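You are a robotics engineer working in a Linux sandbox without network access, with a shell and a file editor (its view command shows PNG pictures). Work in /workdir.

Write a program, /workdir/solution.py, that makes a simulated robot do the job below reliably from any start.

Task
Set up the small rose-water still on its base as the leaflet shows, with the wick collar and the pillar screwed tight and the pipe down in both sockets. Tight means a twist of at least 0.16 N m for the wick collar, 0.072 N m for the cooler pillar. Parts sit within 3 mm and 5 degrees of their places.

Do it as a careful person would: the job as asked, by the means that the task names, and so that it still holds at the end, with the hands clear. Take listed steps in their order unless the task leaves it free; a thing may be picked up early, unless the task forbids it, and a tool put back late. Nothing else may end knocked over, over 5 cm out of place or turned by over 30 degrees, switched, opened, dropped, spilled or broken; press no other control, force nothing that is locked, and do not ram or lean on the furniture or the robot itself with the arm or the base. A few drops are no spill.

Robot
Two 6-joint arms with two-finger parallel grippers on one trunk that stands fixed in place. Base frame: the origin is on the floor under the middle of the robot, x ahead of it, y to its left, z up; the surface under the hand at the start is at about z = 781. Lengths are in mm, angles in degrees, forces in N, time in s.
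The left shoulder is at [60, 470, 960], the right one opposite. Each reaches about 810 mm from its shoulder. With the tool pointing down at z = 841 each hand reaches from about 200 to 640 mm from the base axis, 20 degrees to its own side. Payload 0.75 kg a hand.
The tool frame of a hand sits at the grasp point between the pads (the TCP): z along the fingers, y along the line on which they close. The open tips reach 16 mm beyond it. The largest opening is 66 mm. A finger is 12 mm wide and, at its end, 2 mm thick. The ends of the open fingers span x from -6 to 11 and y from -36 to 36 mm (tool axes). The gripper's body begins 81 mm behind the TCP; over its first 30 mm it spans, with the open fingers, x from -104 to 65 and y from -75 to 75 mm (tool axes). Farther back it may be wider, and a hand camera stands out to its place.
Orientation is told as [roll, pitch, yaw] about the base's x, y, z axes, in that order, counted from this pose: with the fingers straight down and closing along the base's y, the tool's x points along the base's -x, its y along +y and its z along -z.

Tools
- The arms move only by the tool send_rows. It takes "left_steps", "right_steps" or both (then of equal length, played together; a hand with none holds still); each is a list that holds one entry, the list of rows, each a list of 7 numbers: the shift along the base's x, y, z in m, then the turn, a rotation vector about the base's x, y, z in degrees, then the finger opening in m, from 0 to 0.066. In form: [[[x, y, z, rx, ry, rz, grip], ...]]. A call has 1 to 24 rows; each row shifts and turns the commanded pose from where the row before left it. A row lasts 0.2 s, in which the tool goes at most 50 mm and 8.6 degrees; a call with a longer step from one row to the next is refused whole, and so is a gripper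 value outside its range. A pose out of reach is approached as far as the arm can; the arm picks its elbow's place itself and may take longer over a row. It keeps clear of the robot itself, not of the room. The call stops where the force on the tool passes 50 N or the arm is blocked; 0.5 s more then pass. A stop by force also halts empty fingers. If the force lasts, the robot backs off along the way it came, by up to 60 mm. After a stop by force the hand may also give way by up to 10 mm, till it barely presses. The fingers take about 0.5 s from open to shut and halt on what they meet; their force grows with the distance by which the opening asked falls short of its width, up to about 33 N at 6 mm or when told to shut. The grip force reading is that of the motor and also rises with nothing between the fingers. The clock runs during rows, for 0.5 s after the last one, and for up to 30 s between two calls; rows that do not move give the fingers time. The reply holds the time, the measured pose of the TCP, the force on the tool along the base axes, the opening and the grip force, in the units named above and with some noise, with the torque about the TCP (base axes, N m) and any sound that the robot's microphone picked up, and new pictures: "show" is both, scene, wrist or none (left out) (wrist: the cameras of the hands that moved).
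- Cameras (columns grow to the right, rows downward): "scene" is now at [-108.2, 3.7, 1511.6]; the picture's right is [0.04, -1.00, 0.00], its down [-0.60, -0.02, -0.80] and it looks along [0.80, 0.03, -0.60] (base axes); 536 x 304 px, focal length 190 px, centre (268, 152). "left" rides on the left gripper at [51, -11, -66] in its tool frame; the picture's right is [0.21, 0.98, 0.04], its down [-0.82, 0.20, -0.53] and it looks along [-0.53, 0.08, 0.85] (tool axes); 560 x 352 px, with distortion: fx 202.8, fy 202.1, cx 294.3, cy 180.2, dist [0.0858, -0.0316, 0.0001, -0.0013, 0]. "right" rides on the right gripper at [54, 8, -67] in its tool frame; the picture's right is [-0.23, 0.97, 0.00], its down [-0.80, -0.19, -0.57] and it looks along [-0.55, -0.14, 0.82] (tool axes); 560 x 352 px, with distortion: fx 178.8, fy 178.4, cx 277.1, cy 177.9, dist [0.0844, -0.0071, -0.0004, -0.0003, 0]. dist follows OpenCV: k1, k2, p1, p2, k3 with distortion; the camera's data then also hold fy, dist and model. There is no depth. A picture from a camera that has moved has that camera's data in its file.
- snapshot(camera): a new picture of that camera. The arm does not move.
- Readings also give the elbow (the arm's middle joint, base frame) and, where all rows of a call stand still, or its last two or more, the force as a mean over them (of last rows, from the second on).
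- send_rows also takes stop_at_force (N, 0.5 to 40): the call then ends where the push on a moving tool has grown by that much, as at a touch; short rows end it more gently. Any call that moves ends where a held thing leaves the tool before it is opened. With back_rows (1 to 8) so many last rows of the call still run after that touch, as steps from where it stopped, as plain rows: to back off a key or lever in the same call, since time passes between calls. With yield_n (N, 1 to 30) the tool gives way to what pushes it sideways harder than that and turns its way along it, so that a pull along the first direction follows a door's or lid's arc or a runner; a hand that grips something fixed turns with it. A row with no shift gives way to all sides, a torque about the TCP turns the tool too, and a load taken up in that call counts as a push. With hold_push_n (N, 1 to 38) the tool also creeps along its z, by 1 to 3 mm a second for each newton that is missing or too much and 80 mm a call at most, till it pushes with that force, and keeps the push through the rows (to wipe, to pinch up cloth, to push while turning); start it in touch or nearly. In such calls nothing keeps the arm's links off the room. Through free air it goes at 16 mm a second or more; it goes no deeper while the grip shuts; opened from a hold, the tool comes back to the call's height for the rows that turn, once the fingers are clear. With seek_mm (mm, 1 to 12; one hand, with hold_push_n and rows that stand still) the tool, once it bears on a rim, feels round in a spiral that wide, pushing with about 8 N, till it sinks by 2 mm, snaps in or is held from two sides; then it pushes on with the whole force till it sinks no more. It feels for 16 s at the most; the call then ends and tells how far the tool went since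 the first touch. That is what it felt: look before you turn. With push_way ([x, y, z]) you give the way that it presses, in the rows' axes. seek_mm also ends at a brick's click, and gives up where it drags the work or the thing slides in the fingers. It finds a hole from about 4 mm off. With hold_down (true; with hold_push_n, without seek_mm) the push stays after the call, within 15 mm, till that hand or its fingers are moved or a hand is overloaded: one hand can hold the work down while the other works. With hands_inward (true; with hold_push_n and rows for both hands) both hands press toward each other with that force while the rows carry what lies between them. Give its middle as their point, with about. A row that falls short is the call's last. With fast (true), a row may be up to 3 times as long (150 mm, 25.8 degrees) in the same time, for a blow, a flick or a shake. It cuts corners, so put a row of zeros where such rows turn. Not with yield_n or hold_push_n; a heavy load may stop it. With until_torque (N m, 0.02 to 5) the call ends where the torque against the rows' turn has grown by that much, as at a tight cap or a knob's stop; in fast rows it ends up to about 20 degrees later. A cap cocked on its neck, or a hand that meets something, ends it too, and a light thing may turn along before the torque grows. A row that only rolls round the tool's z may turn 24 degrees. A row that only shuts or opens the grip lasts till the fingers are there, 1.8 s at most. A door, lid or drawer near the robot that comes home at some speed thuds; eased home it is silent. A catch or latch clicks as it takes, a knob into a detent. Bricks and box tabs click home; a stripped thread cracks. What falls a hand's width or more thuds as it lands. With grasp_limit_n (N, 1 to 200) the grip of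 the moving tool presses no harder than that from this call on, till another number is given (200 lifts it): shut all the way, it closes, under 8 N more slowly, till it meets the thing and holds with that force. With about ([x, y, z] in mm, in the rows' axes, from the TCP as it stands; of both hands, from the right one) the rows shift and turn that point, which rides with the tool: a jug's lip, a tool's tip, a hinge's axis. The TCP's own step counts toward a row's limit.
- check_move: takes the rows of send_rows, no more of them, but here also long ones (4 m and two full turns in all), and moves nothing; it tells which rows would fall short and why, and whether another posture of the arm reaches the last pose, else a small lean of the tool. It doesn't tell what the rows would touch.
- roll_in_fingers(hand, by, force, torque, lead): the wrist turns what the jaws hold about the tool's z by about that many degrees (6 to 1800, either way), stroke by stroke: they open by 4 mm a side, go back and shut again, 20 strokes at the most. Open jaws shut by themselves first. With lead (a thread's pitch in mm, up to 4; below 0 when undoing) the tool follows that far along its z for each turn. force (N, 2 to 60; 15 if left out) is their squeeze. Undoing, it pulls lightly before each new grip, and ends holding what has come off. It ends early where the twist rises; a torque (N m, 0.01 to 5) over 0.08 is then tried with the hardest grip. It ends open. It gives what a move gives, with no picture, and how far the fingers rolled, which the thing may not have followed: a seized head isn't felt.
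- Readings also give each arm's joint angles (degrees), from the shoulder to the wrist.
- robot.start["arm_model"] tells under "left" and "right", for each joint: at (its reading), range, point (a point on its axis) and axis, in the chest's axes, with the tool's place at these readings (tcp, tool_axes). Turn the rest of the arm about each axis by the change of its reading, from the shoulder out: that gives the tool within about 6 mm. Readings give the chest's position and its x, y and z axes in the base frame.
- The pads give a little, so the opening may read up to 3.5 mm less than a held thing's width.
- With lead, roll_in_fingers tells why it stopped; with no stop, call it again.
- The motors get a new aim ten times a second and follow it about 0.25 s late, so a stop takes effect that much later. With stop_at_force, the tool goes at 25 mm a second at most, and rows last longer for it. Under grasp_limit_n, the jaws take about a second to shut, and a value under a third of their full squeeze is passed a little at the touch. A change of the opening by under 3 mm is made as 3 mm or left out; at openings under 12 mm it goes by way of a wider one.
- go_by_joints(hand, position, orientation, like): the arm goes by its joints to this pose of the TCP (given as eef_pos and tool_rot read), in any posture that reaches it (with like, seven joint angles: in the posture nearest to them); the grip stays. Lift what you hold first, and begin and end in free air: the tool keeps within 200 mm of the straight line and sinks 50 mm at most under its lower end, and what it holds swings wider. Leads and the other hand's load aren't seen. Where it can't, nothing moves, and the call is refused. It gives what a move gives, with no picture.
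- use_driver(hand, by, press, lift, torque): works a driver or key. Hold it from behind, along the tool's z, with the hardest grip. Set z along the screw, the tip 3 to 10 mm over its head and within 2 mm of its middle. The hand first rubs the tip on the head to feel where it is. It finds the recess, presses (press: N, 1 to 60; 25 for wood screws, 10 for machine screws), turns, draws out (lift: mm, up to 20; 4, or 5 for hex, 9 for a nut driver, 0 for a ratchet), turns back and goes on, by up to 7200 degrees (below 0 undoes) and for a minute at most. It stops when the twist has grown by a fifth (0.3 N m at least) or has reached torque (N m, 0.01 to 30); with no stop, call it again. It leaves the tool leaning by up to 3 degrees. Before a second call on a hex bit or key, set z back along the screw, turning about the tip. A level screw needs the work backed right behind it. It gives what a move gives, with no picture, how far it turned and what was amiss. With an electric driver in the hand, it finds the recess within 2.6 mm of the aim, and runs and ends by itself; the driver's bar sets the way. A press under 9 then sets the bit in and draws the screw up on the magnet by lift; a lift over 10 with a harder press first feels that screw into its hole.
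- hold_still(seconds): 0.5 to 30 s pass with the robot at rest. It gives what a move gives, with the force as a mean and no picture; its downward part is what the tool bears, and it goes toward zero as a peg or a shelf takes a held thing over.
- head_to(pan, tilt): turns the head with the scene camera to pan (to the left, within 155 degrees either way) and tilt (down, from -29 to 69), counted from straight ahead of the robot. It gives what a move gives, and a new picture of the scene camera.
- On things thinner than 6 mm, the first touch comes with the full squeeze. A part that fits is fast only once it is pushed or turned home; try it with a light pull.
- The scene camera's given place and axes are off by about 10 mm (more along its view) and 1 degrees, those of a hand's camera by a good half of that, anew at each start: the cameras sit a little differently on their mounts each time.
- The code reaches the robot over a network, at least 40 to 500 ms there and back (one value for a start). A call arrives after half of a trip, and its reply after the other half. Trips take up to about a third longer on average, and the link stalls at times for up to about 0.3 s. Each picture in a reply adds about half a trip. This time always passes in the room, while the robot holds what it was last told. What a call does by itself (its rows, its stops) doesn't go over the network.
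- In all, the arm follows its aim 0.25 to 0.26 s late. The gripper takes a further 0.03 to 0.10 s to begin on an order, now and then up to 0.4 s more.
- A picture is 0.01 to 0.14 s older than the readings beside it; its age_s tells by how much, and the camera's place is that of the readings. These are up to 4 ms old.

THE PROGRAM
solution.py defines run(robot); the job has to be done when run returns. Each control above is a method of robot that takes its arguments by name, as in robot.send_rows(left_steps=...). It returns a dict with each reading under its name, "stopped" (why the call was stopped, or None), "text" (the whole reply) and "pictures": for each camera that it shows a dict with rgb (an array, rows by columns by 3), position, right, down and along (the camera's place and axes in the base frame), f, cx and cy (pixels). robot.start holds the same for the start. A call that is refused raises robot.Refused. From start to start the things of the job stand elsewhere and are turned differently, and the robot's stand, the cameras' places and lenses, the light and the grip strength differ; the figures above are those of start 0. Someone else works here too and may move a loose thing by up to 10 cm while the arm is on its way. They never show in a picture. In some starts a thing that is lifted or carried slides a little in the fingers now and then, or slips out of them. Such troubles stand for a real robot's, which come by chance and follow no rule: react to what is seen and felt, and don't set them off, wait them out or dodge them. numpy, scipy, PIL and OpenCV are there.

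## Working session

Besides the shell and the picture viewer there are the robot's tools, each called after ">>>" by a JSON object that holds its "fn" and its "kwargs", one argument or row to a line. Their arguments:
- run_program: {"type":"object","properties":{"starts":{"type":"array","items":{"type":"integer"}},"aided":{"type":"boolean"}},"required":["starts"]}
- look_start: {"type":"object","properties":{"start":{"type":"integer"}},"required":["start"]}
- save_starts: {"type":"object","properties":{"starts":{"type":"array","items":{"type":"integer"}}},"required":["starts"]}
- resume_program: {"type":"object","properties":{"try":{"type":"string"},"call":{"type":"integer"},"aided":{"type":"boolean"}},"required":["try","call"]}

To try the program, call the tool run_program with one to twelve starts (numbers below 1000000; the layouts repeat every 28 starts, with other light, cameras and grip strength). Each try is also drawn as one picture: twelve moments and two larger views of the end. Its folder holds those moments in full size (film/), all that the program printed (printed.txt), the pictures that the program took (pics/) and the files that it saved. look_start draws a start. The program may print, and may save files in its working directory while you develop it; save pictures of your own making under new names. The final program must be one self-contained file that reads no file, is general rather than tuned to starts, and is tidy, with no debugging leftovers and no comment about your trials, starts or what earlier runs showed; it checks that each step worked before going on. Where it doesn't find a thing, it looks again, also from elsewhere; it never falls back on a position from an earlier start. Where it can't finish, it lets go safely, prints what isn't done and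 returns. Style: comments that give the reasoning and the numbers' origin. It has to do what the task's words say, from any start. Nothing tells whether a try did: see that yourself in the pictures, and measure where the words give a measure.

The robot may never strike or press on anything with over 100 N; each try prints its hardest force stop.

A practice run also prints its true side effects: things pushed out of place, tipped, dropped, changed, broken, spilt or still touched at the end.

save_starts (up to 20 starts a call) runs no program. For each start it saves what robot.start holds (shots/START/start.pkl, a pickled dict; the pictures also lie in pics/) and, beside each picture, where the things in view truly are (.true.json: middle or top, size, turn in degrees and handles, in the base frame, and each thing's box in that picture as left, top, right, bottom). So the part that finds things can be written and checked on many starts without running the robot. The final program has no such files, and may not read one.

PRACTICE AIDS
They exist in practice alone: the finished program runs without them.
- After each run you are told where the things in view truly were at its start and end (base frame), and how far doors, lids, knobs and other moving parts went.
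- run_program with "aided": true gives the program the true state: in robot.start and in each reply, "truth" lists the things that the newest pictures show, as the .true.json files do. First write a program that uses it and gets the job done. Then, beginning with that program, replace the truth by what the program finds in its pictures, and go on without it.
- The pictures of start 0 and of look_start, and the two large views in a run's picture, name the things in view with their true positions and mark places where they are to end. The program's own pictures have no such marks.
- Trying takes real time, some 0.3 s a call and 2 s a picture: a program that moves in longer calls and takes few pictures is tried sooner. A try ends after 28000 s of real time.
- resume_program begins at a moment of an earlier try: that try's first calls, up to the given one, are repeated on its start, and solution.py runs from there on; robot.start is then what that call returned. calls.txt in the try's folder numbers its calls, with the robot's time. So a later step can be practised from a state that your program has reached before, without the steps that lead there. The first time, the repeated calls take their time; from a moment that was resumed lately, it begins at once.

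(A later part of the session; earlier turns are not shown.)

```bash
cd /workdir && cat src/a_*.py src/b_*.py src/c_*.py
```

```text
from collections import Counter
from contextlib import suppress
from functools import cached_property, lru_cache

import cv2
import numpy as np
from scipy import ndimage, sparse
from scipy.linalg import block_diag
from scipy.sparse.csgraph import connected_components
from scipy.spatial import cKDTree
from scipy.spatial.transform import Rotation

# ======================================================================================
# Geometry and the arms' kinematics (mm and degrees throughout)
# ======================================================================================

HANDS = ("left", "right")
MIRROR = {"left": -1.0, "right": 1.0}     # joints 1, 4 and 6 of the left arm count the other way
UP = np.array([0.0, 0.0, 1.0])
TOOL_DOWN = np.diag([-1.0, 1.0, -1.0])    # the tool's axes at roll = pitch = yaw = 0
# Link sizes as robot.start["arm_model"] gives them; the upper arm has a 60 mm dog-leg.
UPPER_ARM = np.array([59.6, 0.0, 300.0])
FOREARM = 300.0
WRIST_TO_TCP = 199.9
RANDOM = np.random.default_rng(0)


def norm(v):
    return np.linalg.norm(v, axis=-1)


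def unit(v):
    return v / np.maximum(norm(v), 1e-9)[..., None]


def wrap(angle):
    return (angle + 180.0) % 360.0 - 180.0


def heading(v):
    return np.degrees(np.arctan2(v[..., 1], v[..., 0]))


def angle_between(a, b):
    return np.degrees(np.arccos(np.clip((unit(a) * unit(b)).sum(-1), -1, 1)))


def about(axis, angle):
    """Rotation matrices about the coordinate axis 0, 1 or 2."""
    a = np.radians(np.asarray(angle, float))
    i, j = (axis + 1) % 3, (axis + 2) % 3
    rot = np.zeros(a.shape + (3, 3))
    rot[..., axis, axis] = 1
    rot[..., i, i] = rot[..., j, j] = np.cos(a)
    rot[..., j, i] = np.sin(a)
    rot[..., i, j] = -np.sin(a)
    return rot


def turn(vector):
    return Rotation.from_rotvec(np.array(vector, float), degrees=True).as_matrix()


def turn_vector(rot):
    return Rotation.from_matrix(np.array(rot)).as_rotvec(degrees=True)


def pose(pos=(0, 0, 0), rot=np.eye(3)):
    """4 x 4 transforms; positions and rotations may both come in batches."""
    pos = np.asarray(pos, float)
    out = np.zeros(np.broadcast_shapes(pos.shape[:-1], rot.shape[:-2]) + (4, 4))
    out[..., :3, :3], out[..., :3, 3], out[..., 3, 3] = rot, pos, 1
    return out


def inverse(frame):
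    return np.linalg.inv(frame)


def moved(frame, shift):
    return pose(shift) @ frame


def transform(frame, points):
    return points @ np.swapaxes(frame[..., :3, :3], -1, -2) + frame[..., None, :3, 3]


def shoulder(hand):
    return np.array([60.0, -470.0 * MIRROR[hand], 960.0])


def forward(hand, q):
    """Elbow, wrist and tool pose of the ideal arm."""
    q, m = np.asarray(q, float), MIRROR[hand]
    rot = about(2, m * q[..., 0]) @ about(1, q[..., 1])
    elbow = shoulder(hand) + rot @ UPPER_ARM
    rot = rot @ about(1, q[..., 2])
    wrist = elbow + FOREARM * rot[..., 2]
    rot = rot @ about(2, m * q[..., 3]) @ about(1, q[..., 4]) @ about(2, m * q[..., 5])
    return elbow, wrist, pose(wrist + WRIST_TO_TCP * rot[..., 2], rot)


def backward(hand, tool):
    """Joint angles of the ideal arm (elbow up, wrist bent forward); NaN where out of reach."""
    m, upper = MIRROR[hand], norm(UPPER_ARM)
    w = tool[..., :3, 3] - WRIST_TO_TCP * tool[..., :3, 2] - shoulder(hand)
    cosine = (norm(w) ** 2 - upper ** 2 - FOREARM ** 2) / (2 * upper * FOREARM)
    bend = np.arccos(np.where(np.abs(cosine) <= 1, cosine, np.nan))
    dog_leg = np.arctan2(UPPER_ARM[0], UPPER_ARM[2])
    q1 = heading(w)
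    q2 = np.degrees(np.arctan2(norm(w[..., :2]), w[..., 2]) - dog_leg
                    - np.arctan2(FOREARM * np.sin(bend), upper + FOREARM * np.cos(bend)))
    q3 = np.degrees(bend + dog_leg)
    rest = np.swapaxes(about(2, q1) @ about(1, q2 + q3), -1, -2) @ tool[..., :3, :3]
    q4 = heading(rest[..., 2])
    q5 = np.degrees(np.arccos(np.clip(rest[..., 2, 2], -1, 1)))
    q6 = np.degrees(np.arctan2(rest[..., 2, 1], -rest[..., 2, 0]))
    return np.stack([m * q1, q2, q3, m * q4, q5, m * q6], -1)


# What separates an arm's readings from the truth, with the spread to be expected of each term:
# joint zeros (6), the camera on its bracket (shift 3, turn 3), the arm on the trunk (3 and 3).
ERROR_SPREAD = np.array([1, .5, .5, 3, 3, 3, 5, 5, 5, .4, .4, .4, 2.5, 2.5, 2.5, .3, .3, .3])


def mounting(hand, errors):
    return pose(shoulder(hand) + errors[12:15], turn(errors[15:18])) @ pose(-shoulder(hand))


def true_tool(hand, errors, q):
    return mounting(hand, errors) @ forward(hand, q + errors[:6])[2]


def joints_for(hand, errors, tool):
    return backward(hand, inverse(mounting(hand, errors)) @ tool) - errors[:6]


def difference(a, b):
    """Shift and turn (base axes) that lead from pose b to pose a."""
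    return np.concatenate([a[..., :3, 3] - b[..., :3, 3],
                           turn_vector(a[..., :3, :3] @ np.swapaxes(b[..., :3, :3], -1, -2))], -1)


def jacobian(hand, q, focus=np.eye(4)):
    """Shift and turn of the tool, or of a frame on it, for one degree of each joint."""
    return difference(forward(hand, q + 0.01 * np.eye(6))[2] @ focus, forward(hand, q)[2] @ focus).T / 0.01


def read_joints(hand, reply):
    """Joint readings come in steps of 0.1 degrees (1 mm at the tool); the pose reading refines them."""
    q = np.delete(np.array(reply[hand + "_joint angles"], float), 2)
    rot = Rotation.from_euler("xyz", reply[hand + "_tool_rot"], degrees=True).as_matrix() @ TOOL_DOWN
    miss = difference(pose(reply[hand + "_eef_pos"], rot), forward(hand, q)[2])
    jac = jacobian(hand, q)
    return q + np.linalg.solve(jac.T @ jac + 2 * np.eye(6), jac.T @ miss)
# ======================================================================================
# Driving the arms
# ======================================================================================

FULL_OPENING = 66.0
PAD = np.array([2.5, 0.0, 16.0])      # the middle of the fingertips, in the tool frame


class Failure(Exception):
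    """A step did not work out."""


class Arm:
    def __init__(self, rig, hand):
        self.rig, self.hand = rig, hand
        self.errors = np.zeros(len(ERROR_SPREAD))
        self.load, self.load_width = None, 0.0    # the thing in the fingers, and their gap on it
        self.view = None               # the last picture of the hand's camera
        self.adrift = True             # whether `aim` is only a guess, as it is at first and after a stop
        self.update()
        self.aim = self.q              # the joint angles that the motors are told
        self.wanted = self.q           # where the joints are meant to be
        self.drag = np.full(6, 0.5)    # for the three big joints: 0 after a move down in angle, 1 after one up
        self.trim = np.zeros((2, 6))   # what the last moves have shown beyond lag(), for either way
        self.opening = FULL_OPENING

    def reading(self, name):
        return self.rig.reply[f"{self.hand}_{name}"]

    def update(self):
        self.q = read_joints(self.hand, self.rig.reply)
        self.tool = true_tool(self.hand, self.errors, self.q)

    @property
    def frame(self):
        return self.tool

    @property
    def hold(self):
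        """The tool's pose in the frame of its load."""
        return inverse(self.load.frame) @ self.tool

    def goes_with(self, other):
        return self is other

    @property
    def gap(self):
        return self.reading("finger_gap")

    @property
    def still_holds(self):
        return self.gap > 0.4 * self.load_width

    @property
    def other(self):
        return next(arm for arm in self.rig.arms.values() if arm is not self)

    def joints_for(self, tool):
        return joints_for(self.hand, self.errors, tool)

    def lag(self, q):
        """Degrees by which the big joints stop beyond their aim, as measured. The shoulder's friction grows
        with the arm's lever: it is 3 degrees (30 mm) when a stretched arm rises."""
        lever = norm((forward(self.hand, q)[1] - shoulder(self.hand))[:2])
        falling, rising = self.trim + [[0.09, 0.0056 * lever, 0.55, 0, 0, 0], [-0.09, 0.0025 * (lever - 350), 0.15, 0, 0, 0]]
        return falling + self.drag * (rising - falling)

    def anchor(self, q):
        """Rows are relative; this absolute move tells where the commanded pose is."""
        goal = forward(self.hand, q)[2]
        angles = Rotation.from_matrix(goal[:3, :3] @ TOOL_DOWN).as_euler("xyz", degrees=True)
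        self.rig.call("go_by_joints", hand=self.hand, position=goal[:3, 3].tolist(), orientation=angles.tolist(),
                      like=np.insert(q, 2, 0).tolist())
        self.aim, self.wanted, self.adrift = q, self.q, False
        self.trim *= 0

    def aims(self, path):
        """Motor aims that lead the joints along a path."""
        if not np.isfinite(path).all():
            raise Failure(f"a move would leave the {self.hand} arm's reach")
        # A tiny move is not worth turning the shoulder's friction round.
        rate = [12, 5 * (np.abs(path[:, 1] - self.wanted[1]).max() > 0.25 or self.drag[1] < 1), 5, 0, 0, 0]
        aims = []
        for q in path:
            self.drag = np.clip(self.drag + (q - self.wanted) * rate, 0, 1)
            self.wanted = q
            aims.append(q - self.lag(q))
        return aims

    def follow(self, path, focus=PAD / 2, **options):
        """Whatever the point `focus` of the tool ends off its path goes into the trim for the next move."""
        self.rig.play({self: self.aims(path)}, **options)
        if focus is not None:
            shift = ((forward(self.hand, self.q)[2] - forward(self.hand, self.wanted)[2]) @ pose(focus))[:3, 3]
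            jac = jacobian(self.hand, self.wanted, pose(focus))[:3]
            miss = np.linalg.solve(jac.T @ jac + 0.5 * np.eye(6), jac.T @ shift)
            self.trim = np.clip(self.trim + np.minimum([2 - 2 * self.drag, 2 * self.drag], 1) * miss, -1.5, 1.5)
            self.wanted = self.wanted + miss

    def line(self, goal, step):
        """Joint angles along the straight line to a pose, `step` mm to a row."""
        start = true_tool(self.hand, self.errors, self.wanted)
        way = difference(goal, start)
        share = np.linspace(0, 1, int(max(norm(way[:3]) / step, norm(way[3:]) / 4)) + 2)[1:, None]
        return self.joints_for(pose(start[:3, 3] + share * way[:3], turn(share * way[3:]) @ start[:3, :3]))

    def glide(self, goal, step=10, **options):
        return self.follow(self.line(goal, step), **options)

    def sweep(self, stations, speed=1.0):
        """Joint angles, one set to a row, straight from station to station, with a soft start and stop."""
        stations = np.vstack([self.wanted, stations])
        fine = np.vstack([np.linspace(a, b, 30) for a, b in zip(stations, stations[1:])])
        steps = difference(*(forward(self.hand, part)[2] for part in (fine[1:], fine[:-1])))
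        rows = np.cumsum(np.r_[0, np.maximum(norm(steps[:, :3]) / 40, norm(steps[:, 3:]) / 7.5) / speed + 1e-6])
        count = int(rows[-1]) + 3
        pace = np.minimum(np.minimum(np.arange(count), np.arange(count)[::-1]) + 1, 3)
        return np.array([np.interp(np.cumsum(pace) / pace.sum() * rows[-1], rows, joint) for joint in fine.T]).T

    def grip(self, opening, **options):
        self.opening = float(np.clip(opening, 0, FULL_OPENING))
        self.rig.play({self: [self.aim]}, rest=1, **options)


class Rig:
    def __init__(self, robot):
        self.robot, self.reply = robot, robot.start
        self.arms = {hand: Arm(self, hand) for hand in HANDS}

    def call(self, control, **arguments):
        try:
            self.reply = {**self.reply, "pictures": {}, **getattr(self.robot, control)(**arguments)}
        except self.robot.Refused as refusal:
            raise Failure(f"{control} was refused: {refusal}") from refusal
        for arm in self.arms.values():
            arm.update()
        return self.reply

    def views(self):
        views = [View(name, self.reply) for name in self.reply["pictures"]]
        for view in views:
            if view.name in HANDS:
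                view.tool, view.frame = view.placed(self.arms[view.name].errors)
                self.arms[view.name].view = view
        return views

    def snapshot(self, camera):
        self.call("snapshot", camera=camera)
        return self.views()[0]

    def play(self, paths, rest=0, show=None, **options):
        """Send lists of joint aims as rows; a shorter list waits at its end."""
        length = max(len(path) for path in paths.values()) + rest
        rows = {}
        for arm, path in paths.items():
            frames = forward(arm.hand, np.vstack([arm.aim, *path] + [path[-1]] * (length - len(path))))[2]
            rows[arm], arm.aim = difference(frames[1:], frames[:-1]), path[-1]
        # A row may span 50 mm and 8.6 degrees; longer ones are cut up.
        cuts = 1 + np.max([np.maximum(norm(r[:, :3]) / 49, norm(r[:, 3:]) / 8.5) for r in rows.values()], 0).astype(int)
        for arm, steps in rows.items():
            steps = np.repeat(steps / cuts[:, None], cuts, 0)
            rows[arm] = np.c_[steps[:, :3] / 1000, steps[:, 3:], np.full(len(steps), arm.opening / 1000)].tolist()
        for first in range(0, cuts.sum(), 24):
            pictures = {"show": show} if show and first + 24 >= cuts.sum() else {}
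            self.call("send_rows", **{arm.hand + "_steps": [rows[arm][first:first + 24]] for arm in rows},
                      **pictures, **options)
            if trouble := self.trouble():
                for arm in paths:
                    arm.aim, arm.wanted, arm.adrift = arm.q, arm.q, True
                raise Failure(trouble)

    def trouble(self):
        for arm in self.arms.values():
            if arm.load and not arm.still_holds:
                return f"the {arm.load.name} has slipped out of the fingers"
        if "out of reach" in self.reply["text"]:
            return "a pose was out of reach"
        return self.reply["stopped"]
# ======================================================================================
# Pictures, and the calibration of both arms from them
# ======================================================================================

FINGER_HULLS = [
    np.array([[x, y, z] for x, ys, z in [(7.5, (-1, 3.5), 17), (16, (-1, 25), -30), (20, (-1, 25), -50)]
              for x in (-x, x) for y in ys]),
    np.array([[x, y, z] for x, ys, z in [(15, (0, 25), -22), (18, (0, 45), -32), (22, (0, 45), -90)]
              for x in (-x, x) for y in ys])]


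class View:
    """One picture with its lens and the best known pose of its camera."""

    def __init__(self, name, reply):
        picture = reply["pictures"][name]
        self.name, self.rgb = name, np.asarray(picture["rgb"], np.uint8)
        self.fx, self.fy = float(picture["f"]), float(picture.get("fy", picture["f"]))
        self.cx, self.cy = float(picture["cx"]) - 0.5, float(picture["cy"]) - 0.5    # to pixel indices
        self.dist = [float(term) for term in picture.get("dist", np.zeros(5))]
        u, _, v = np.linalg.svd(np.array([picture["right"], picture["down"], picture["along"]]).T)
        self.frame = pose(picture["position"], u @ v)
        if name in HANDS:
            self.q, self.gap = read_joints(name, reply), reply[name + "_finger_gap"]
            self.tool = forward(name, self.q)[2]
            self.bracket = inverse(self.tool) @ self.frame

    def placed(self, errors):
        """Poses of the tool and its camera on an arm with these errors."""
        tool = true_tool(self.name, errors, self.q)
        return tool, tool @ moved(self.bracket, errors[6:9]) @ pose(rot=turn(errors[9:12]))

    @property
    def eye(self):
        return self.frame[:3, 3]

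    def lens(self, local):
        """Pixels of points in the camera's own frame; the lens law is cut off beyond the corners."""
        depth = np.maximum(local[..., 2], 1e-2)
        x, y = local[..., 0] / depth, local[..., 1] / depth
        k1, k2, p1, p2, k3 = self.dist
        r2 = x * x + y * y
        inside = r2 < 3.6
        r2 = np.minimum(r2, 3.6)
        gain = 1 + r2 * (k1 + r2 * (k2 + r2 * k3)) + inside * 2 * (p1 * y + p2 * x)
        return np.stack([(x * gain + p2 * r2) * self.fx + self.cx, (y * gain + p1 * r2) * self.fy + self.cy], -1)

    def pixels(self, points):
        return self.lens((points - self.eye) @ self.frame[:3, :3])

    def cover(self, hulls):
        """Mask of the pixels that these convex bodies hide."""
        mask = np.zeros(self.rgb.shape[:2], np.uint8)
        for hull in hulls:
            # Points between the corners stand in for corners that lie behind the lens.
            share = np.linspace(0, 1, 12)[:, None, None, None]
            local = ((hull * share + hull[:, None] * (1 - share)).reshape(-1, 3) - self.eye) @ self.frame[:3, :3]
            local = local[local[:, 2] > 0.3 * norm(local)]
            if len(local) > 2:
                cv2.fillConvexPoly(mask, cv2.convexHull(np.rint(self.lens(local)).astype(np.int32)), 1)
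        return mask

    @cached_property
    def free(self):
        return 1 - cv2.dilate(self.cover(self.fingers()), np.ones((3, 3)), borderType=cv2.BORDER_CONSTANT, borderValue=1)

    def sees(self, points):
        ahead = unit(points - self.eye) @ self.frame[:3, 2] > 0.5
        return ahead & (self.free[cells_of(self.free, self.pixels(points))] > 0)

    @cached_property
    def edges(self):
        pixels, normals, strength = picture_edges(self.rgb)
        return cKDTree(edge_code(pixels, normals)), strength

    @cached_property
    def evidence(self):
        return edge_evidence(self.rgb)

    def fingers(self):
        if self.name not in HANDS:
            return []
        return [transform(self.tool, (hull + [0, self.gap / 2, 0]) * [1, side, 1])
                for hull in FINGER_HULLS for side in (-1, 1)]


def cells_of(picture, pixels):
    """Rows and columns; whatever lies outside goes to the border."""
    return tuple(np.clip(pixels[..., 1 - k] + 0.5, 0, picture.shape[k] - 1).astype(int) for k in (0, 1))


def landmarks(view):
    """Rays and SIFT descriptors, taken in a stereographic projection, which keeps small shapes
    true even in the corners of these wide lenses."""
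    def ray(u, v):
        return unit(np.stack([2 * u, 2 * v, 1 - u * u - v * v], -1))

    zoom, half = 2.8 * view.fx, np.array([0.58, 0.42])
    grid = np.meshgrid(*(np.arange(-h, h, 1 / zoom) for h in half))
    source = view.lens(ray(*grid)).astype(np.float32)
    grey = cv2.remap(cv2.cvtColor(view.rgb, cv2.COLOR_RGB2GRAY), source, None, cv2.INTER_CUBIC,
                     borderMode=cv2.BORDER_REPLICATE)
    free = cv2.erode(cv2.remap(1 - view.cover(view.fingers()), source, None, cv2.INTER_NEAREST), np.ones((7, 7)))
    points, looks = cv2.SIFT_create(1800, contrastThreshold=0.015,
                                    enable_precise_upscale=True).detectAndCompute(grey, free)
    return ray(*(cv2.KeyPoint_convert(points) / zoom - half).T), np.sqrt(looks / looks.sum(1, keepdims=True))


def match_landmarks(view_a, marks_a, view_b, marks_b):
    """Index pairs of the landmarks that two views share."""
    none = np.zeros((0, 2), int)
    likeness = marks_a[1] @ marks_b[1].T
    a, b = ((marks[0] @ view.frame[:3, :3].T).astype(np.float32)
            for view, marks in ((view_a, marks_a), (view_b, marks_b)))
    baseline = (view_b.eye - view_a.eye).astype(np.float32)
    # Even poses that are 6 degrees off rule out most pairs.
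    likeness *= np.abs(np.cross(unit(baseline), a) @ b.T) < 0.15 + 30 / max(norm(baseline), 1)
    i, j = np.arange(len(a)), likeness.argmax(1)
    best = likeness[i, j]
    mutual = likeness.max(0)[j] == best
    likeness[i, j] = 0
    good = mutual & (best > 0.9) & (1 - best < 0.62 * (1 - likeness.max(1)))
    i, j = i[good], j[good]
    if len(i) < 16:
        return none
    flat_a, flat_b = (rays[:, :2] / rays[:, 2:] for rays in (marks_a[0][i], marks_b[0][j]))
    essential, fits = cv2.findEssentialMat(flat_a, flat_b, np.eye(3), cv2.USAC_ACCURATE, 0.999, 0.005)
    if essential is None or fits.sum() < 14:
        return none
    read_turn = view_a.frame[:3, :3].T @ view_b.frame[:3, :3]
    if min(norm(turn_vector(rot @ read_turn)) for rot in cv2.decomposeEssentialMat(essential[:3])[:2]) > 20:
        return none
    return np.c_[i, j][fits[:, 0] > 0]


def landmark_tracks(views):
    """For every sighting of a landmark seen three times or more: its view, its number, its ray."""
    marks = [landmarks(view) for view in views]
    first = np.cumsum([0] + [len(rays) for rays, _ in marks])
    links = np.vstack([match_landmarks(views[a], marks[a], views[b], marks[b]) + first[[a, b]]
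                       for a in range(len(views)) for b in range(a)])
    graph = sparse.coo_matrix((np.ones(len(links)), links.T), (first[-1], first[-1]))
    label = connected_components(graph, directed=False)[1]
    keep = np.bincount(label)[label] >= 3
    return (np.repeat(np.arange(len(views)), np.diff(first))[keep],
            np.unique(label[keep], return_inverse=True)[1], np.vstack([rays for rays, _ in marks])[keep])


def sum_by(index, values, count):
    total = np.zeros((count,) + values.shape[1:])
    np.add.at(total, index, values)
    return total


def calibrate(views):
    """Bundle adjustment of the room's landmarks with the arms' errors as the unknowns.
    Corrects the views. Returns the errors by hand, the well fixed landmarks, and the good sightings by view."""
    seen_in, number, rays = landmark_tracks(views)
    n_views, n_marks, n_terms = len(views), number.max() + 1, len(ERROR_SPREAD)
    read = np.array([view.frame for view in views])
    # Each view has a little play of its own; the head camera has all the play that the robot's data state.
    spread = np.concatenate([ERROR_SPREAD] * 2 + [[.2] * 3 + [.02] * 3 if view.name in HANDS else [12] * 3 + [1] * 3
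                                                  for view in views])
    terms = {hand: slice(k * n_terms, (k + 1) * n_terms) for k, hand in enumerate(HANDS)}

    def cameras(x):
        frames = np.array([view.placed(x[terms[view.name]])[1] if view.name in HANDS else frame
                           for view, frame in zip(views, read)])
        play = x[2 * n_terms:].reshape(-1, 6)
        return pose(frames[:, :3, 3] + play[:, :3], turn(play[:, 3:]) @ frames[:, :3, :3])

    # First guess of a landmark: where its rays pass closest, or 700 mm off if they run alongside.
    sight = np.einsum("nij,nj->ni", read[seen_in, :3, :3], rays)
    across = np.eye(3) - 0.995 * sight[:, :, None] * sight[:, None]
    marks = np.linalg.solve(sum_by(number, across, n_marks),
                            sum_by(number, across @ (read[seen_in, :3, 3] + 700 * sight)[..., None], n_marks))[..., 0]
    x = np.zeros(len(spread))
    rows, columns = np.broadcast_arrays(seen_in[:, None, None] * 6 + np.arange(6)[:, None],
                                        number[:, None, None] * 3 + np.arange(3))
    for step in range(36):
        frames = cameras(x)
        if step % 12 == 0:
            chain = np.hstack([np.array([difference(cameras(x + 0.01 * nudge), frames).ravel() / 0.01
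                                         for nudge in np.eye(len(x))[:2 * n_terms]]).T, np.eye(6 * n_views)])
        offset = marks[number] - frames[seen_in, :3, 3]
        distance, way = norm(offset)[:, None, None], unit(offset)
        sight = np.einsum("nij,nj->ni", frames[seen_in, :3, :3], rays)
        miss = (way - sight)[..., None]
        # False matches fade out as the tolerance narrows from 5 degrees to a third of a pixel.
        weight = 1 / (max(0.0015, 0.08 * 0.8 ** step) ** 2 + (miss ** 2).sum(1, keepdims=True))
        by_mark = (np.eye(3) - way[:, :, None] * way[:, None]) / distance
        by_view = np.concatenate([-by_mark, np.radians(np.cross(sight[:, None], np.eye(3)))], 1)
        mark_inverse = np.linalg.inv(sum_by(number, weight * by_mark @ by_mark + 10 * np.eye(3) / distance ** 2,
                                            n_marks))
        mark_inverse = sparse.bsr_matrix((mark_inverse, np.arange(n_marks), np.arange(n_marks + 1))).tocsr()
        mark_pull = sum_by(number, weight * by_mark @ miss, n_marks).ravel()
        coupling = sparse.csr_matrix(((weight * by_view @ by_mark).ravel(), (rows.ravel(), columns.ravel())),
                                     (6 * n_views, 3 * n_marks))
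        relay = coupling @ mark_inverse
        normal = (sparse.block_diag(sum_by(seen_in, weight * by_view @ by_view.transpose(0, 2, 1), n_views))
                  - relay @ coupling.T).toarray()
        pull = sum_by(seen_in, weight * by_view @ miss, n_views).ravel() - relay @ mark_pull
        change = -np.linalg.solve(chain.T @ normal @ chain + np.diag(spread ** -2.0), chain.T @ pull + x / spread ** 2)
        x += change
        marks -= (mark_inverse @ (mark_pull + coupling.T @ (chain @ change))).reshape(-1, 3)
    for view, frame in zip(views, cameras(x)):
        view.frame = frame
        if view.name in HANDS:
            view.tool = view.placed(x[terms[view.name]])[0]
    agrees = norm(miss[..., 0]) < 0.004
    count = np.bincount(number, agrees, n_marks)
    # The mean of a landmark's rays is the shorter the wider they fan out; 0.99 stands for about 16 degrees.
    sure = (count >= 3) & (norm(sum_by(number, way * agrees[:, None], n_marks)) < 0.99 * count)
    return {hand: x[terms[hand]] for hand in HANDS}, marks[sure], np.bincount(seen_in, agrees, n_views)
```

```bash
cd /workdir && cat src/d_*.py src/e_*.py
```

```text
# ======================================================================================
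# The shapes of the parts
# ======================================================================================

def lathe(profile, frame=np.eye(4), sides=32):
    """Rings of points round the z axis of a frame. The profile lists (radius, height) from the foot up the
    outside and down the inside; a name in it gives the material from the point before it on."""
    rings, materials, material = [], [], None
    for entry in profile:
        if isinstance(entry, str):
            material = entry
        else:
            rings.append(about(2, (np.arange(sides) + 0.5) * 360 / sides) @ [entry[0], 0, entry[1]])
            materials.append(material)
    return transform(frame, np.array(rings)), materials[1:]


def block(material, low, high):
    size = np.subtract(high, low)
    frame = pose(np.add(low, high) / 2, np.diag(size * [0.5 ** 0.5, 0.5 ** 0.5, 0.5]))
    return lathe([material, (0, -1), (1, -1), (1, 1), (0, 1)], frame, 4)


def bent_tube(material, radius, half_span, height, bend, ends):
    """An arch in the x-z plane, with its two legs ending at these heights."""
    frames = [pose([side * (half_span - bend), 0, height - bend], about(1, angle + 45 * side + 45)) @ pose([-bend, 0, 0])
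              for side in (-1, 1) for angle in range(0, 91, 18)]
    frames = [pose([-half_span, 0, ends[0]])] + frames + [pose([half_span, 0, ends[1]], about(1, 180))]
    return np.vstack([lathe([(radius, 0)], frame, 16)[0] for frame in frames]), [material] * (len(frames) - 1)


def hidden(eye, points, triangles):
    """Which points lie behind any of these triangles."""
    a, b, c = (triangles - eye).transpose(1, 0, 2)
    planes = np.stack([np.cross(b, c), np.cross(c, a), np.cross(a, b)])
    volume = (a * planes[0]).sum(1)
    planes = (planes[:, volume < -1e-3] / volume[volume < -1e-3, None]).astype(np.float32)
    # A point is drawn a little toward the eye, so that its own faces do not hide it.
    shares = planes @ (points - eye - 2.5 * unit(points - eye)).T.astype(np.float32)
    return ((shares.min(0) >= 0) & (shares.sum(0) > 1)).any(0)


class Shape:
    """Triangles, points on the faces, and points on the edges between faces, with the normals on both sides."""

    def __init__(self, *pieces):
        triangles, edges, skin = [], [], []
        for rings, materials in pieces:
            paint = 1 + np.unique(materials, return_inverse=True)[1][:, None, None]
            ahead = np.roll(rings, -1, 1)
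            corners = rings[:-1], ahead[:-1], ahead[1:], rings[1:]
            normal = unit(np.cross(corners[2] - corners[0], corners[3] - corners[1]))
            face = np.concatenate([normal, np.broadcast_to(paint, normal[..., :1].shape)], -1)
            padded = np.concatenate([face[:1] * [1, 1, 1, -1], face, face[-1:] * [1, 1, 1, -1]])
            edges += [np.concatenate([rings, ahead, padded[:-1], padded[1:]], -1).reshape(-1, 14),
                      np.concatenate([rings[:-1], rings[1:], np.roll(face, 1, 1), face], -1).reshape(-1, 14)]
            triangles += [np.stack([corners[0], corners[k], corners[k + 1]], -2).reshape(-1, 3, 3) for k in (1, 2)]
            for a, b, c, d in zip(*(corner.reshape(-1, 3) for corner in corners)):
                grid = np.meshgrid(spaced(norm(b + c - a - d) / 2, 3), spaced(norm(d - a), 3))
                u, v = (share.reshape(-1, 1) for share in grid)
                skin.append((a + u * (b - a)) * (1 - v) + (d + u * (c - d)) * v)
        self.triangles, self.skin, edges = np.vstack(triangles), np.vstack(skin), np.vstack(edges)
        edges = edges[norm(edges[:, 3:6] - edges[:, :3]) > 0.05]
        shares = [spaced(length, 2.5) for length in norm(edges[:, 3:6] - edges[:, :3])]
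        counts = np.array([len(share) for share in shares])
        edges = np.repeat(edges, counts, 0)
        self.edge = edges[:, :3] + np.concatenate(shares)[:, None] * (edges[:, 3:6] - edges[:, :3])
        self.edge_step = (edges[:, 3:6] - edges[:, :3]) / np.repeat(counts, counts)[:, None]
        self.sides = edges[:, 6:9], edges[:, 10:13]
        # A crease or a change of material shows from any side; a gentle bend only where it is the skyline.
        self.sharp = (angle_between(*self.sides) > 38) | (edges[:, 9] != edges[:, 13])
        self.middle = (self.edge.min(0) + self.edge.max(0)) / 2
        self.radius = norm(self.edge - self.middle).max()
        self.round = len(pieces) == 1

    def outline(self, eye):
        """The edge points that show from an eye, unless something hides them, and the step from each to the next."""
        first, second = (((eye - self.edge) * normal).sum(1) > 0 for normal in self.sides)
        shows = (first != second) | (first & self.sharp)
        return self.edge[shows], self.edge_step[shows]

    @lru_cache(maxsize=None)
    def sketch(self, x, y, z, octave):
        """64 points spread evenly over the outline as seen from this direction and 2 ** octave mm away, each
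        followed by its neighbour along the edge. Every leading part of them is spread evenly too."""
        way = unit(np.array([x, y, z], float))
        eye = self.middle + 2.0 ** octave * way
        points, steps = self.outline(eye)
        length = np.cumsum(norm(np.cross(steps, way)))
        golden = (np.arange(200) * 0.618034 + way.sum()) % 1
        some = np.searchsorted(length, golden * length[-1])
        some = some[np.argsort(hidden(eye, points[some], self.triangles), kind="stable")[:64]]
        return np.stack([points[some], points[some] + unit(steps[some])], 1).astype(np.float32)


def spaced(length, step):
    count = int(length / step) + 1
    return (np.arange(count) + 0.5) / count


# Sizes are measured from close pictures of the kit. A kit as a whole may be some percent larger or smaller.
BOARD_TOP, BASE_TOP, BASE_HALF = 22.0, 20.0, np.array([159, 81.5])
BURNER_WELL, BOTTLE_WELL, STUD = (-72.3, 0.0), (91.3, 0.0), (91.3, 56.2)
EYE = np.array([0.0, 56.2, 27.3])      # the lower mouth of the drum's eye
PIPE_HALF_SPAN, PIPE_HEIGHT, PIPE_STEP = 81.8, 74.0, 26.0
SHAPES = {
    "base": Shape(
        block("walnut", (*-BASE_HALF, 4), (*BASE_HALF, BASE_TOP)),
        block("label", (-2, -70, BASE_TOP), (80, -52.4, BASE_TOP + 0.4)),
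        lathe(["brass", (54.1, 0), (54.1, 8.2), (52, 8.2), (50.1, 5), (50.1, 0)], pose([*BURNER_WELL, BASE_TOP])),
        lathe(["white", (29.1, 0.7), (26.3, 0.7)], pose([*BURNER_WELL, BASE_TOP])),
        lathe(["white", (24.3, 0.7), (21.3, 0.7)], pose([*BOTTLE_WELL, BASE_TOP])),
        lathe(["brass", (2.7, 0), (2.7, 12.6), (0, 12.6)], pose([*STUD, BASE_TOP]), 12)),
    "burner": Shape(lathe(["brass", (0, 0), (25, 0), (25, 22.2), (22.8, 24.8), (9.9, 25.7), (9.9, 35), (7.5, 35),
                           (7.5, 27), (0, 27)])),
    "collar": Shape(lathe(["steel", (0, 11), (10, 11), (10, 0), (14.3, 0), (14.3, 13), (3.9, 15.2), (3.9, 20.7),
                           (2.8, 20.7), "white", (2.8, 25.5), (0, 25.5)])),
    "ring": Shape(lathe(["iron", (45, 0), (48.7, 0), (48.7, 68.3), (45, 68.3), (45, 0)])),
    "pot": Shape(lathe(["copper", (0, 0), (42.6, 0), (42.6, 7.6), (49.9, 7.6), (53.7, 21.7), (55.5, 33.2), "brass",
                        (55.5, 34.6), "copper", (50, 47), (43.5, 57), (31, 64.6), (28.2, 67.2), (28.2, 84.6),
                        (25.4, 84.6), "steel", (24.6, 67), "dark", (21.2, 67), (0, 20)])),
    "basket": Shape(lathe(["steel", (0, 0), (18.1, 0), (20.7, 3.4), (20.7, 29), (23.7, 29), (23.7, 31.9), (20.2, 31.9),
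                           "petal", (19, 28.5), (2.3, 26.4), "steel", (2.3, 46), (5.6, 46), (5.6, 58.8), (0, 58.8)])),
    "head": Shape(lathe(["copper", (0, 0), (22.7, 0), (22.7, 9.6), (29.8, 9.6), (29.8, 11.6), (25, 11.6), (34.3, 23.1),
                         (37.6, 31), (37.5, 35), (35, 40), (22.7, 52.3), (10.7, 63.6), "brass", (10.7, 80.8),
                         (7.7, 80.8), (5.5, 77.4), "dark", (5.5, 62), (0, 62)])),
    "pillar": Shape(lathe(["brass", (0, 0), (8.3, 0), (8.3, 8.1), "walnut", (8.3, 123.5), "brass", (8.3, 131),
                           "walnut", (4.6, 131), (4.6, 158.5), (2.7, 161.7), (0, 161.7)], sides=20)),
    "bottle": Shape(lathe(["glass", (0, 0), (20, 0), (20, 16.8), "white", (20, 36.7), "glass", (20, 44.7), (16.2, 52.6),
                           (9.8, 59.5), (9.8, 66), (11.2, 74.5), (7.8, 74.5), (7.8, 59.5)])),
    "funnel": Shape(lathe(["brass", (3.4, 0), (4.2, 0), (5.9, 5.9), (5.9, 15.6), (9.7, 15.6), (20.7, 30.4), (20.7, 39.7),
                           (20.2, 39.7), (20.2, 30.6), (5.3, 17), "dark", (3.4, 0)])),
    "drum": Shape(
        lathe(["brass", (0, 0), (3.5, 0), (3.5, 13.3), "copper", (28, 13.3), (28, 18.3), "brass", (28, 20.1), "copper",
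               (28, 61.7), "brass", (28, 63.5), "copper", (28, 69), (10.7, 71.5), "brass", (10.7, 86.8), (7.6, 86.8),
               (5.5, 83.7), "dark", (5.5, 68), (0, 68)]),
        lathe(["brass", (4.9, 0), (9.4, 0), (9.4, 27), (4.9, 27), "dark", (4.9, 0)], pose(EYE), 20),
        block("brass", (-2, 28, 32), (2, 47, 50))),
    "pipe": Shape(
        bent_tube("copper", 4.7, PIPE_HALF_SPAN, PIPE_HEIGHT, 22, (PIPE_STEP, 0)),
        lathe(["leather", (4.7, -24.3), (8.7, -24.3), (8.7, 24.3), (4.7, 24.3)], pose([0, 0, PIPE_HEIGHT], about(1, 90)), 20)),
    # On the board the pipe's ends differ only in this: the short leg stands in a post, the long one is bare.
    "pipe ends": Shape(lathe(["pine", (9.3, 17.5), (9.3, 44), (5.5, 44)], pose([-PIPE_HALF_SPAN, 0, 0])),
                       lathe(["copper", (4.7, 17.5), (4.7, 44)], pose([PIPE_HALF_SPAN, 0, 0]))),
}
# ======================================================================================
# Fitting shapes to the edges in pictures
# ======================================================================================

class Thing:
    def __init__(self, name, frame, scale=1.0):
        self.name, self.shape, self.scale = name, SHAPES[name], scale
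        self.carrier, self.local = None, frame

    @property
    def frame(self):
        return self.carrier.frame @ self.local if self.carrier else self.local

    @frame.setter
    def frame(self, frame):
        self.local = inverse(self.carrier.frame) @ frame if self.carrier else frame

    def ride_on(self, carrier):
        """From now on this thing goes where the carrier goes."""
        frame, self.carrier = self.frame, carrier
        self.frame = frame

    def goes_with(self, other):
        return self is other or bool(self.carrier and self.carrier.goes_with(other))

    @property
    def root(self):
        """The lowest thing of the stack that this one is part of."""
        return self.carrier.root if isinstance(self.carrier, Thing) else self

    def at(self, points):
        frame = self.frame
        return (self.scale * np.asarray(points, float)) @ frame[:3, :3].T + frame[:3, 3]

    @property
    def middle(self):
        return self.at(self.shape.middle)


def edge_code(pixels, normals):
    """Place and direction of edge points in one vector; 15 degrees weigh as much as a pixel and a half."""
    return np.c_[pixels, 3 * (normals[:, 0] ** 2 - normals[:, 1] ** 2), 6 * normals[:, 0] * normals[:, 1]]


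def picture_edges(rgb):
    """Ridges of the colour gradient, to a fraction of a pixel: places, normals and strengths."""
    smooth = cv2.GaussianBlur(rgb.astype(np.float32), None, 0.6)
    gx, gy = (cv2.Scharr(smooth, -1, *order, scale=1 / 32) for order in ((1, 0), (0, 1)))
    xx, xy, yy = ((a * b).mean(2) for a, b in ((gx, gx), (gx, gy), (gy, gy)))
    strength = np.sqrt((xx + yy) / 2 + np.hypot((xx - yy) / 2, xy))
    rows, columns = np.nonzero(strength > 3)
    angle = np.arctan2(2 * xy, xx - yy)[rows, columns] / 2
    normals, pixels = np.c_[np.cos(angle), np.sin(angle)], np.c_[columns, rows]
    before, here, after = (ndimage.map_coordinates(strength.T, (pixels + k * normals).T, order=1) for k in (-1, 0, 1))
    ridge = (here > before) & (here >= after)
    offset = (after - before)[ridge] / (4 * here - 2 * before - 2 * after)[ridge]
    return pixels[ridge] + offset[:, None] * normals[ridge], normals[ridge], here[ridge]


DIRECTIONS = 12


def edge_evidence(rgb):
    """For each direction and pixel, how much nearer an edge of that direction is than chance has it there."""
    pixels, normals, strength = picture_edges(rgb)
    columns, rows = np.clip(np.rint(pixels), 0, np.array(rgb.shape[1::-1]) - 1).astype(int).T
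    evidence = np.zeros((DIRECTIONS,) + rgb.shape[:2], np.float32)
    for k, layer in enumerate(evidence):
        off = wrap(2 * (heading(normals) - k * 180 / DIRECTIONS)) / 2
        layer[rows, columns] = np.minimum(strength / 10, 1) * np.exp(-(off / 20) ** 4)
        layer[:] = cv2.GaussianBlur(cv2.dilate(layer, np.ones((3, 3))), None, 0.6)
        layer -= cv2.blur(layer, (21, 21))
    return (100 * evidence).astype(np.int8)


def visible_outline(thing, view, others=()):
    """The edge points in sight of a thing and of what rides on it (in its own frame), their normals in the
    picture, and their lengths in pixels."""
    ends = []
    for member in (member for member in (thing, *others) if member.goes_with(thing)):
        local, step = member.shape.outline(transform(inverse(member.frame), view.eye[None])[0] / member.scale)
        pairs = member.at(np.stack([local - step / 2, local + step / 2], 1))[view.sees(member.at(local))]
        for other in (thing, *others):
            ways = other.middle - view.eye, member.middle - view.eye
            if np.radians(angle_between(*ways)) < 1.3 * (other.shape.radius / norm(ways[0])
                                                         + member.shape.radius / norm(ways[1])):
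                pairs = pairs[~hidden(view.eye, pairs.mean(1), other.at(other.shape.triangles))]
        ends.append(pairs)
    ends = np.vstack(ends)
    along = view.pixels(ends[:, 1]) - view.pixels(ends[:, 0])
    return (transform(inverse(thing.frame), ends.mean(1)) / thing.scale, unit(along)[:, ::-1] * [1, -1],
            np.minimum(norm(along), 3))


def fit(thing, views, spread, others=(), pivot=None, axes=np.eye(3), tolerance=3.0):
    """Draw the thing's outline onto the nearest edges of the pictures. `spread` is how far its shift (3),
    its turn about the pivot (3) and its size (in percent) may be off. Returns the share of the outline that
    the pictures bear out, and the outline's length in pixels."""
    pivot = thing.shape.middle if pivot is None else pivot
    axes = block_diag(axes, axes, 1)
    stiffness = axes * np.maximum(spread, 1e-3) ** -2.0 @ axes.T
    total, matched, length = np.zeros(7), 0, 0
    for step in range(12):
        if step % 6 == 0:
            outlines = [(view, *visible_outline(thing, view, others)) for view in views]
        width = max(0.6, tolerance * 0.75 ** step)
        normal, pull, matched, length = stiffness, -stiffness @ total, 0, 0
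        for view, local, across, weight in outlines:
            points = thing.at(local)
            pixels = view.pixels(points)
            tree, strength = view.edges
            distance, index = tree.query(edge_code(pixels, across))
            slope = ((view.pixels(points + 0.1 * np.eye(3)[:, None]) - pixels) * across).sum(-1).T / 0.1
            lever = points - thing.at(pivot)
            slope = np.c_[slope, np.radians(np.cross(lever, slope)), (lever * slope).sum(1) / 100]
            trust = weight * np.minimum(strength[index] / 10, 1) / (1 + (distance / width / 1.5) ** 2) ** 2
            # Neighbouring pixels share their errors, so about ten count as one measurement.
            weighted = slope.T * trust / (10 * width ** 2)
            normal = normal + weighted @ slope
            pull = pull + weighted @ ((tree.data[index, :2] - pixels) * across).sum(1)
            matched += weight @ ((distance < 1.6) * np.minimum(strength[index] / 6, 1))
            length += weight.sum()
        change = np.linalg.solve(normal, pull)
        total += change
        place, rot = thing.at(pivot) + change[:3], turn(change[3:6]) @ thing.frame[:3, :3]
        thing.scale *= 1 + change[6] / 100
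        thing.frame = pose(place - rot @ pivot * thing.scale, rot)
    return matched / max(length, 1), length


def edge_support(view, pairs):
    """The evidence for short edges, given by their two ends in the camera's frame, and which of them are in sight."""
    pixels = view.lens(pairs)
    rows, columns = cells_of(view.free, pixels[..., 0, :])
    across = np.rint((heading(pixels[..., 1, :] - pixels[..., 0, :]) + 90) * DIRECTIONS / 180).astype(int)
    free = view.free[rows, columns]
    return view.evidence[across % DIRECTIONS, rows, columns] * free / np.float32(100), free


def likeness(thing, frames, views, count=64):
    """For each frame, the mean evidence along the outlines that the thing would show there. It is quick and
    coarse: 0.25 to 0.5 for the true frame, and mostly under 0.15 for a chance likeness."""
    total, seen = np.zeros(len(frames)), np.zeros(len(frames))
    rots = frames[:, :3, :3]
    middles = frames[:, :3, 3] + rots @ thing.shape.middle * thing.scale
    for view in views:
        some = np.nonzero(view.sees(middles) | (norm(middles - view.eye) < 150 + thing.shape.radius))[0]
        if not len(some):
            continue
        eye = np.einsum("nij,ni->nj", rots[some], view.eye - middles[some])
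        cells = np.rint(np.c_[5 * unit(eye), np.log2(np.clip(norm(eye), 100, 300))]).astype(int)
        _, first, kind = np.unique(cells @ 12 ** np.arange(4), return_index=True, return_inverse=True)
        local = np.array([thing.shape.sketch(*cell)[:count].reshape(-1, 3).T for cell in cells[first]])[kind]
        placed = (inverse(view.frame)[:3] @ frames[some]).astype(np.float32)
        points = placed[..., :3] * np.float32(thing.scale) @ local + placed[..., 3:]
        evidence, free = edge_support(view, np.swapaxes(points, 1, 2).reshape(-1, count, 2, 3))
        weight = 300 / np.maximum(norm(eye), 150)       # near views tell more
        total[some] += weight * evidence.mean(1)
        seen[some] += weight * free.mean(1)
    return total / (seen + 0.25 * len(views) ** 0.5)    # a glimpse does not count in full


def likeliest(thing, frames, views, count, keep):
    return frames[np.argsort(-likeness(thing, frames, views, count), kind="stable")[:max(keep, 1)]]


def shake(thing, views, reach, pivot=None, axes=np.eye(3), tries=400):
    """Put the thing at the likeliest of many random frames within a reach of shifts (3) and turns (3)."""
    pivot = thing.shape.middle if pivot is None else pivot
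    for share, count in ((1, tries), (0.3, 150)):
        steps = RANDOM.uniform(-share, share, (count, 6)) * reach * (np.arange(count) > 0)[:, None]
        place = thing.at(pivot)
        frames = pose(place + steps[:, :3] @ axes.T, turn(steps[:, 3:] @ axes.T)) @ pose(-place) @ thing.frame
        thing.frame = likeliest(thing, frames, views, 64, 1)[0]


def match(thing, views, spread, reach, others=(), pivot=None, axes=np.eye(3)):
    """As fit(), but if a frame farther off, within `reach`, fits clearly better, then that one is taken."""
    first = thing.frame
    near, near_frame = fit(thing, views, [*spread, 0], others, pivot, axes), thing.frame
    thing.frame = first
    shake(thing, views, reach, pivot, axes, 400 + 2400 // len(views))
    if norm(thing.at(thing.shape.edge) - transform(near_frame, thing.scale * thing.shape.edge)).max() > 1.5:
        far = fit(thing, views, [*spread, 0], others, pivot, axes)
        if far[0] > near[0] + 0.04 + 25 / max(far[1], 1):      # a short outline matches by chance more easily
            return far
    thing.frame = near_frame
    return near
```

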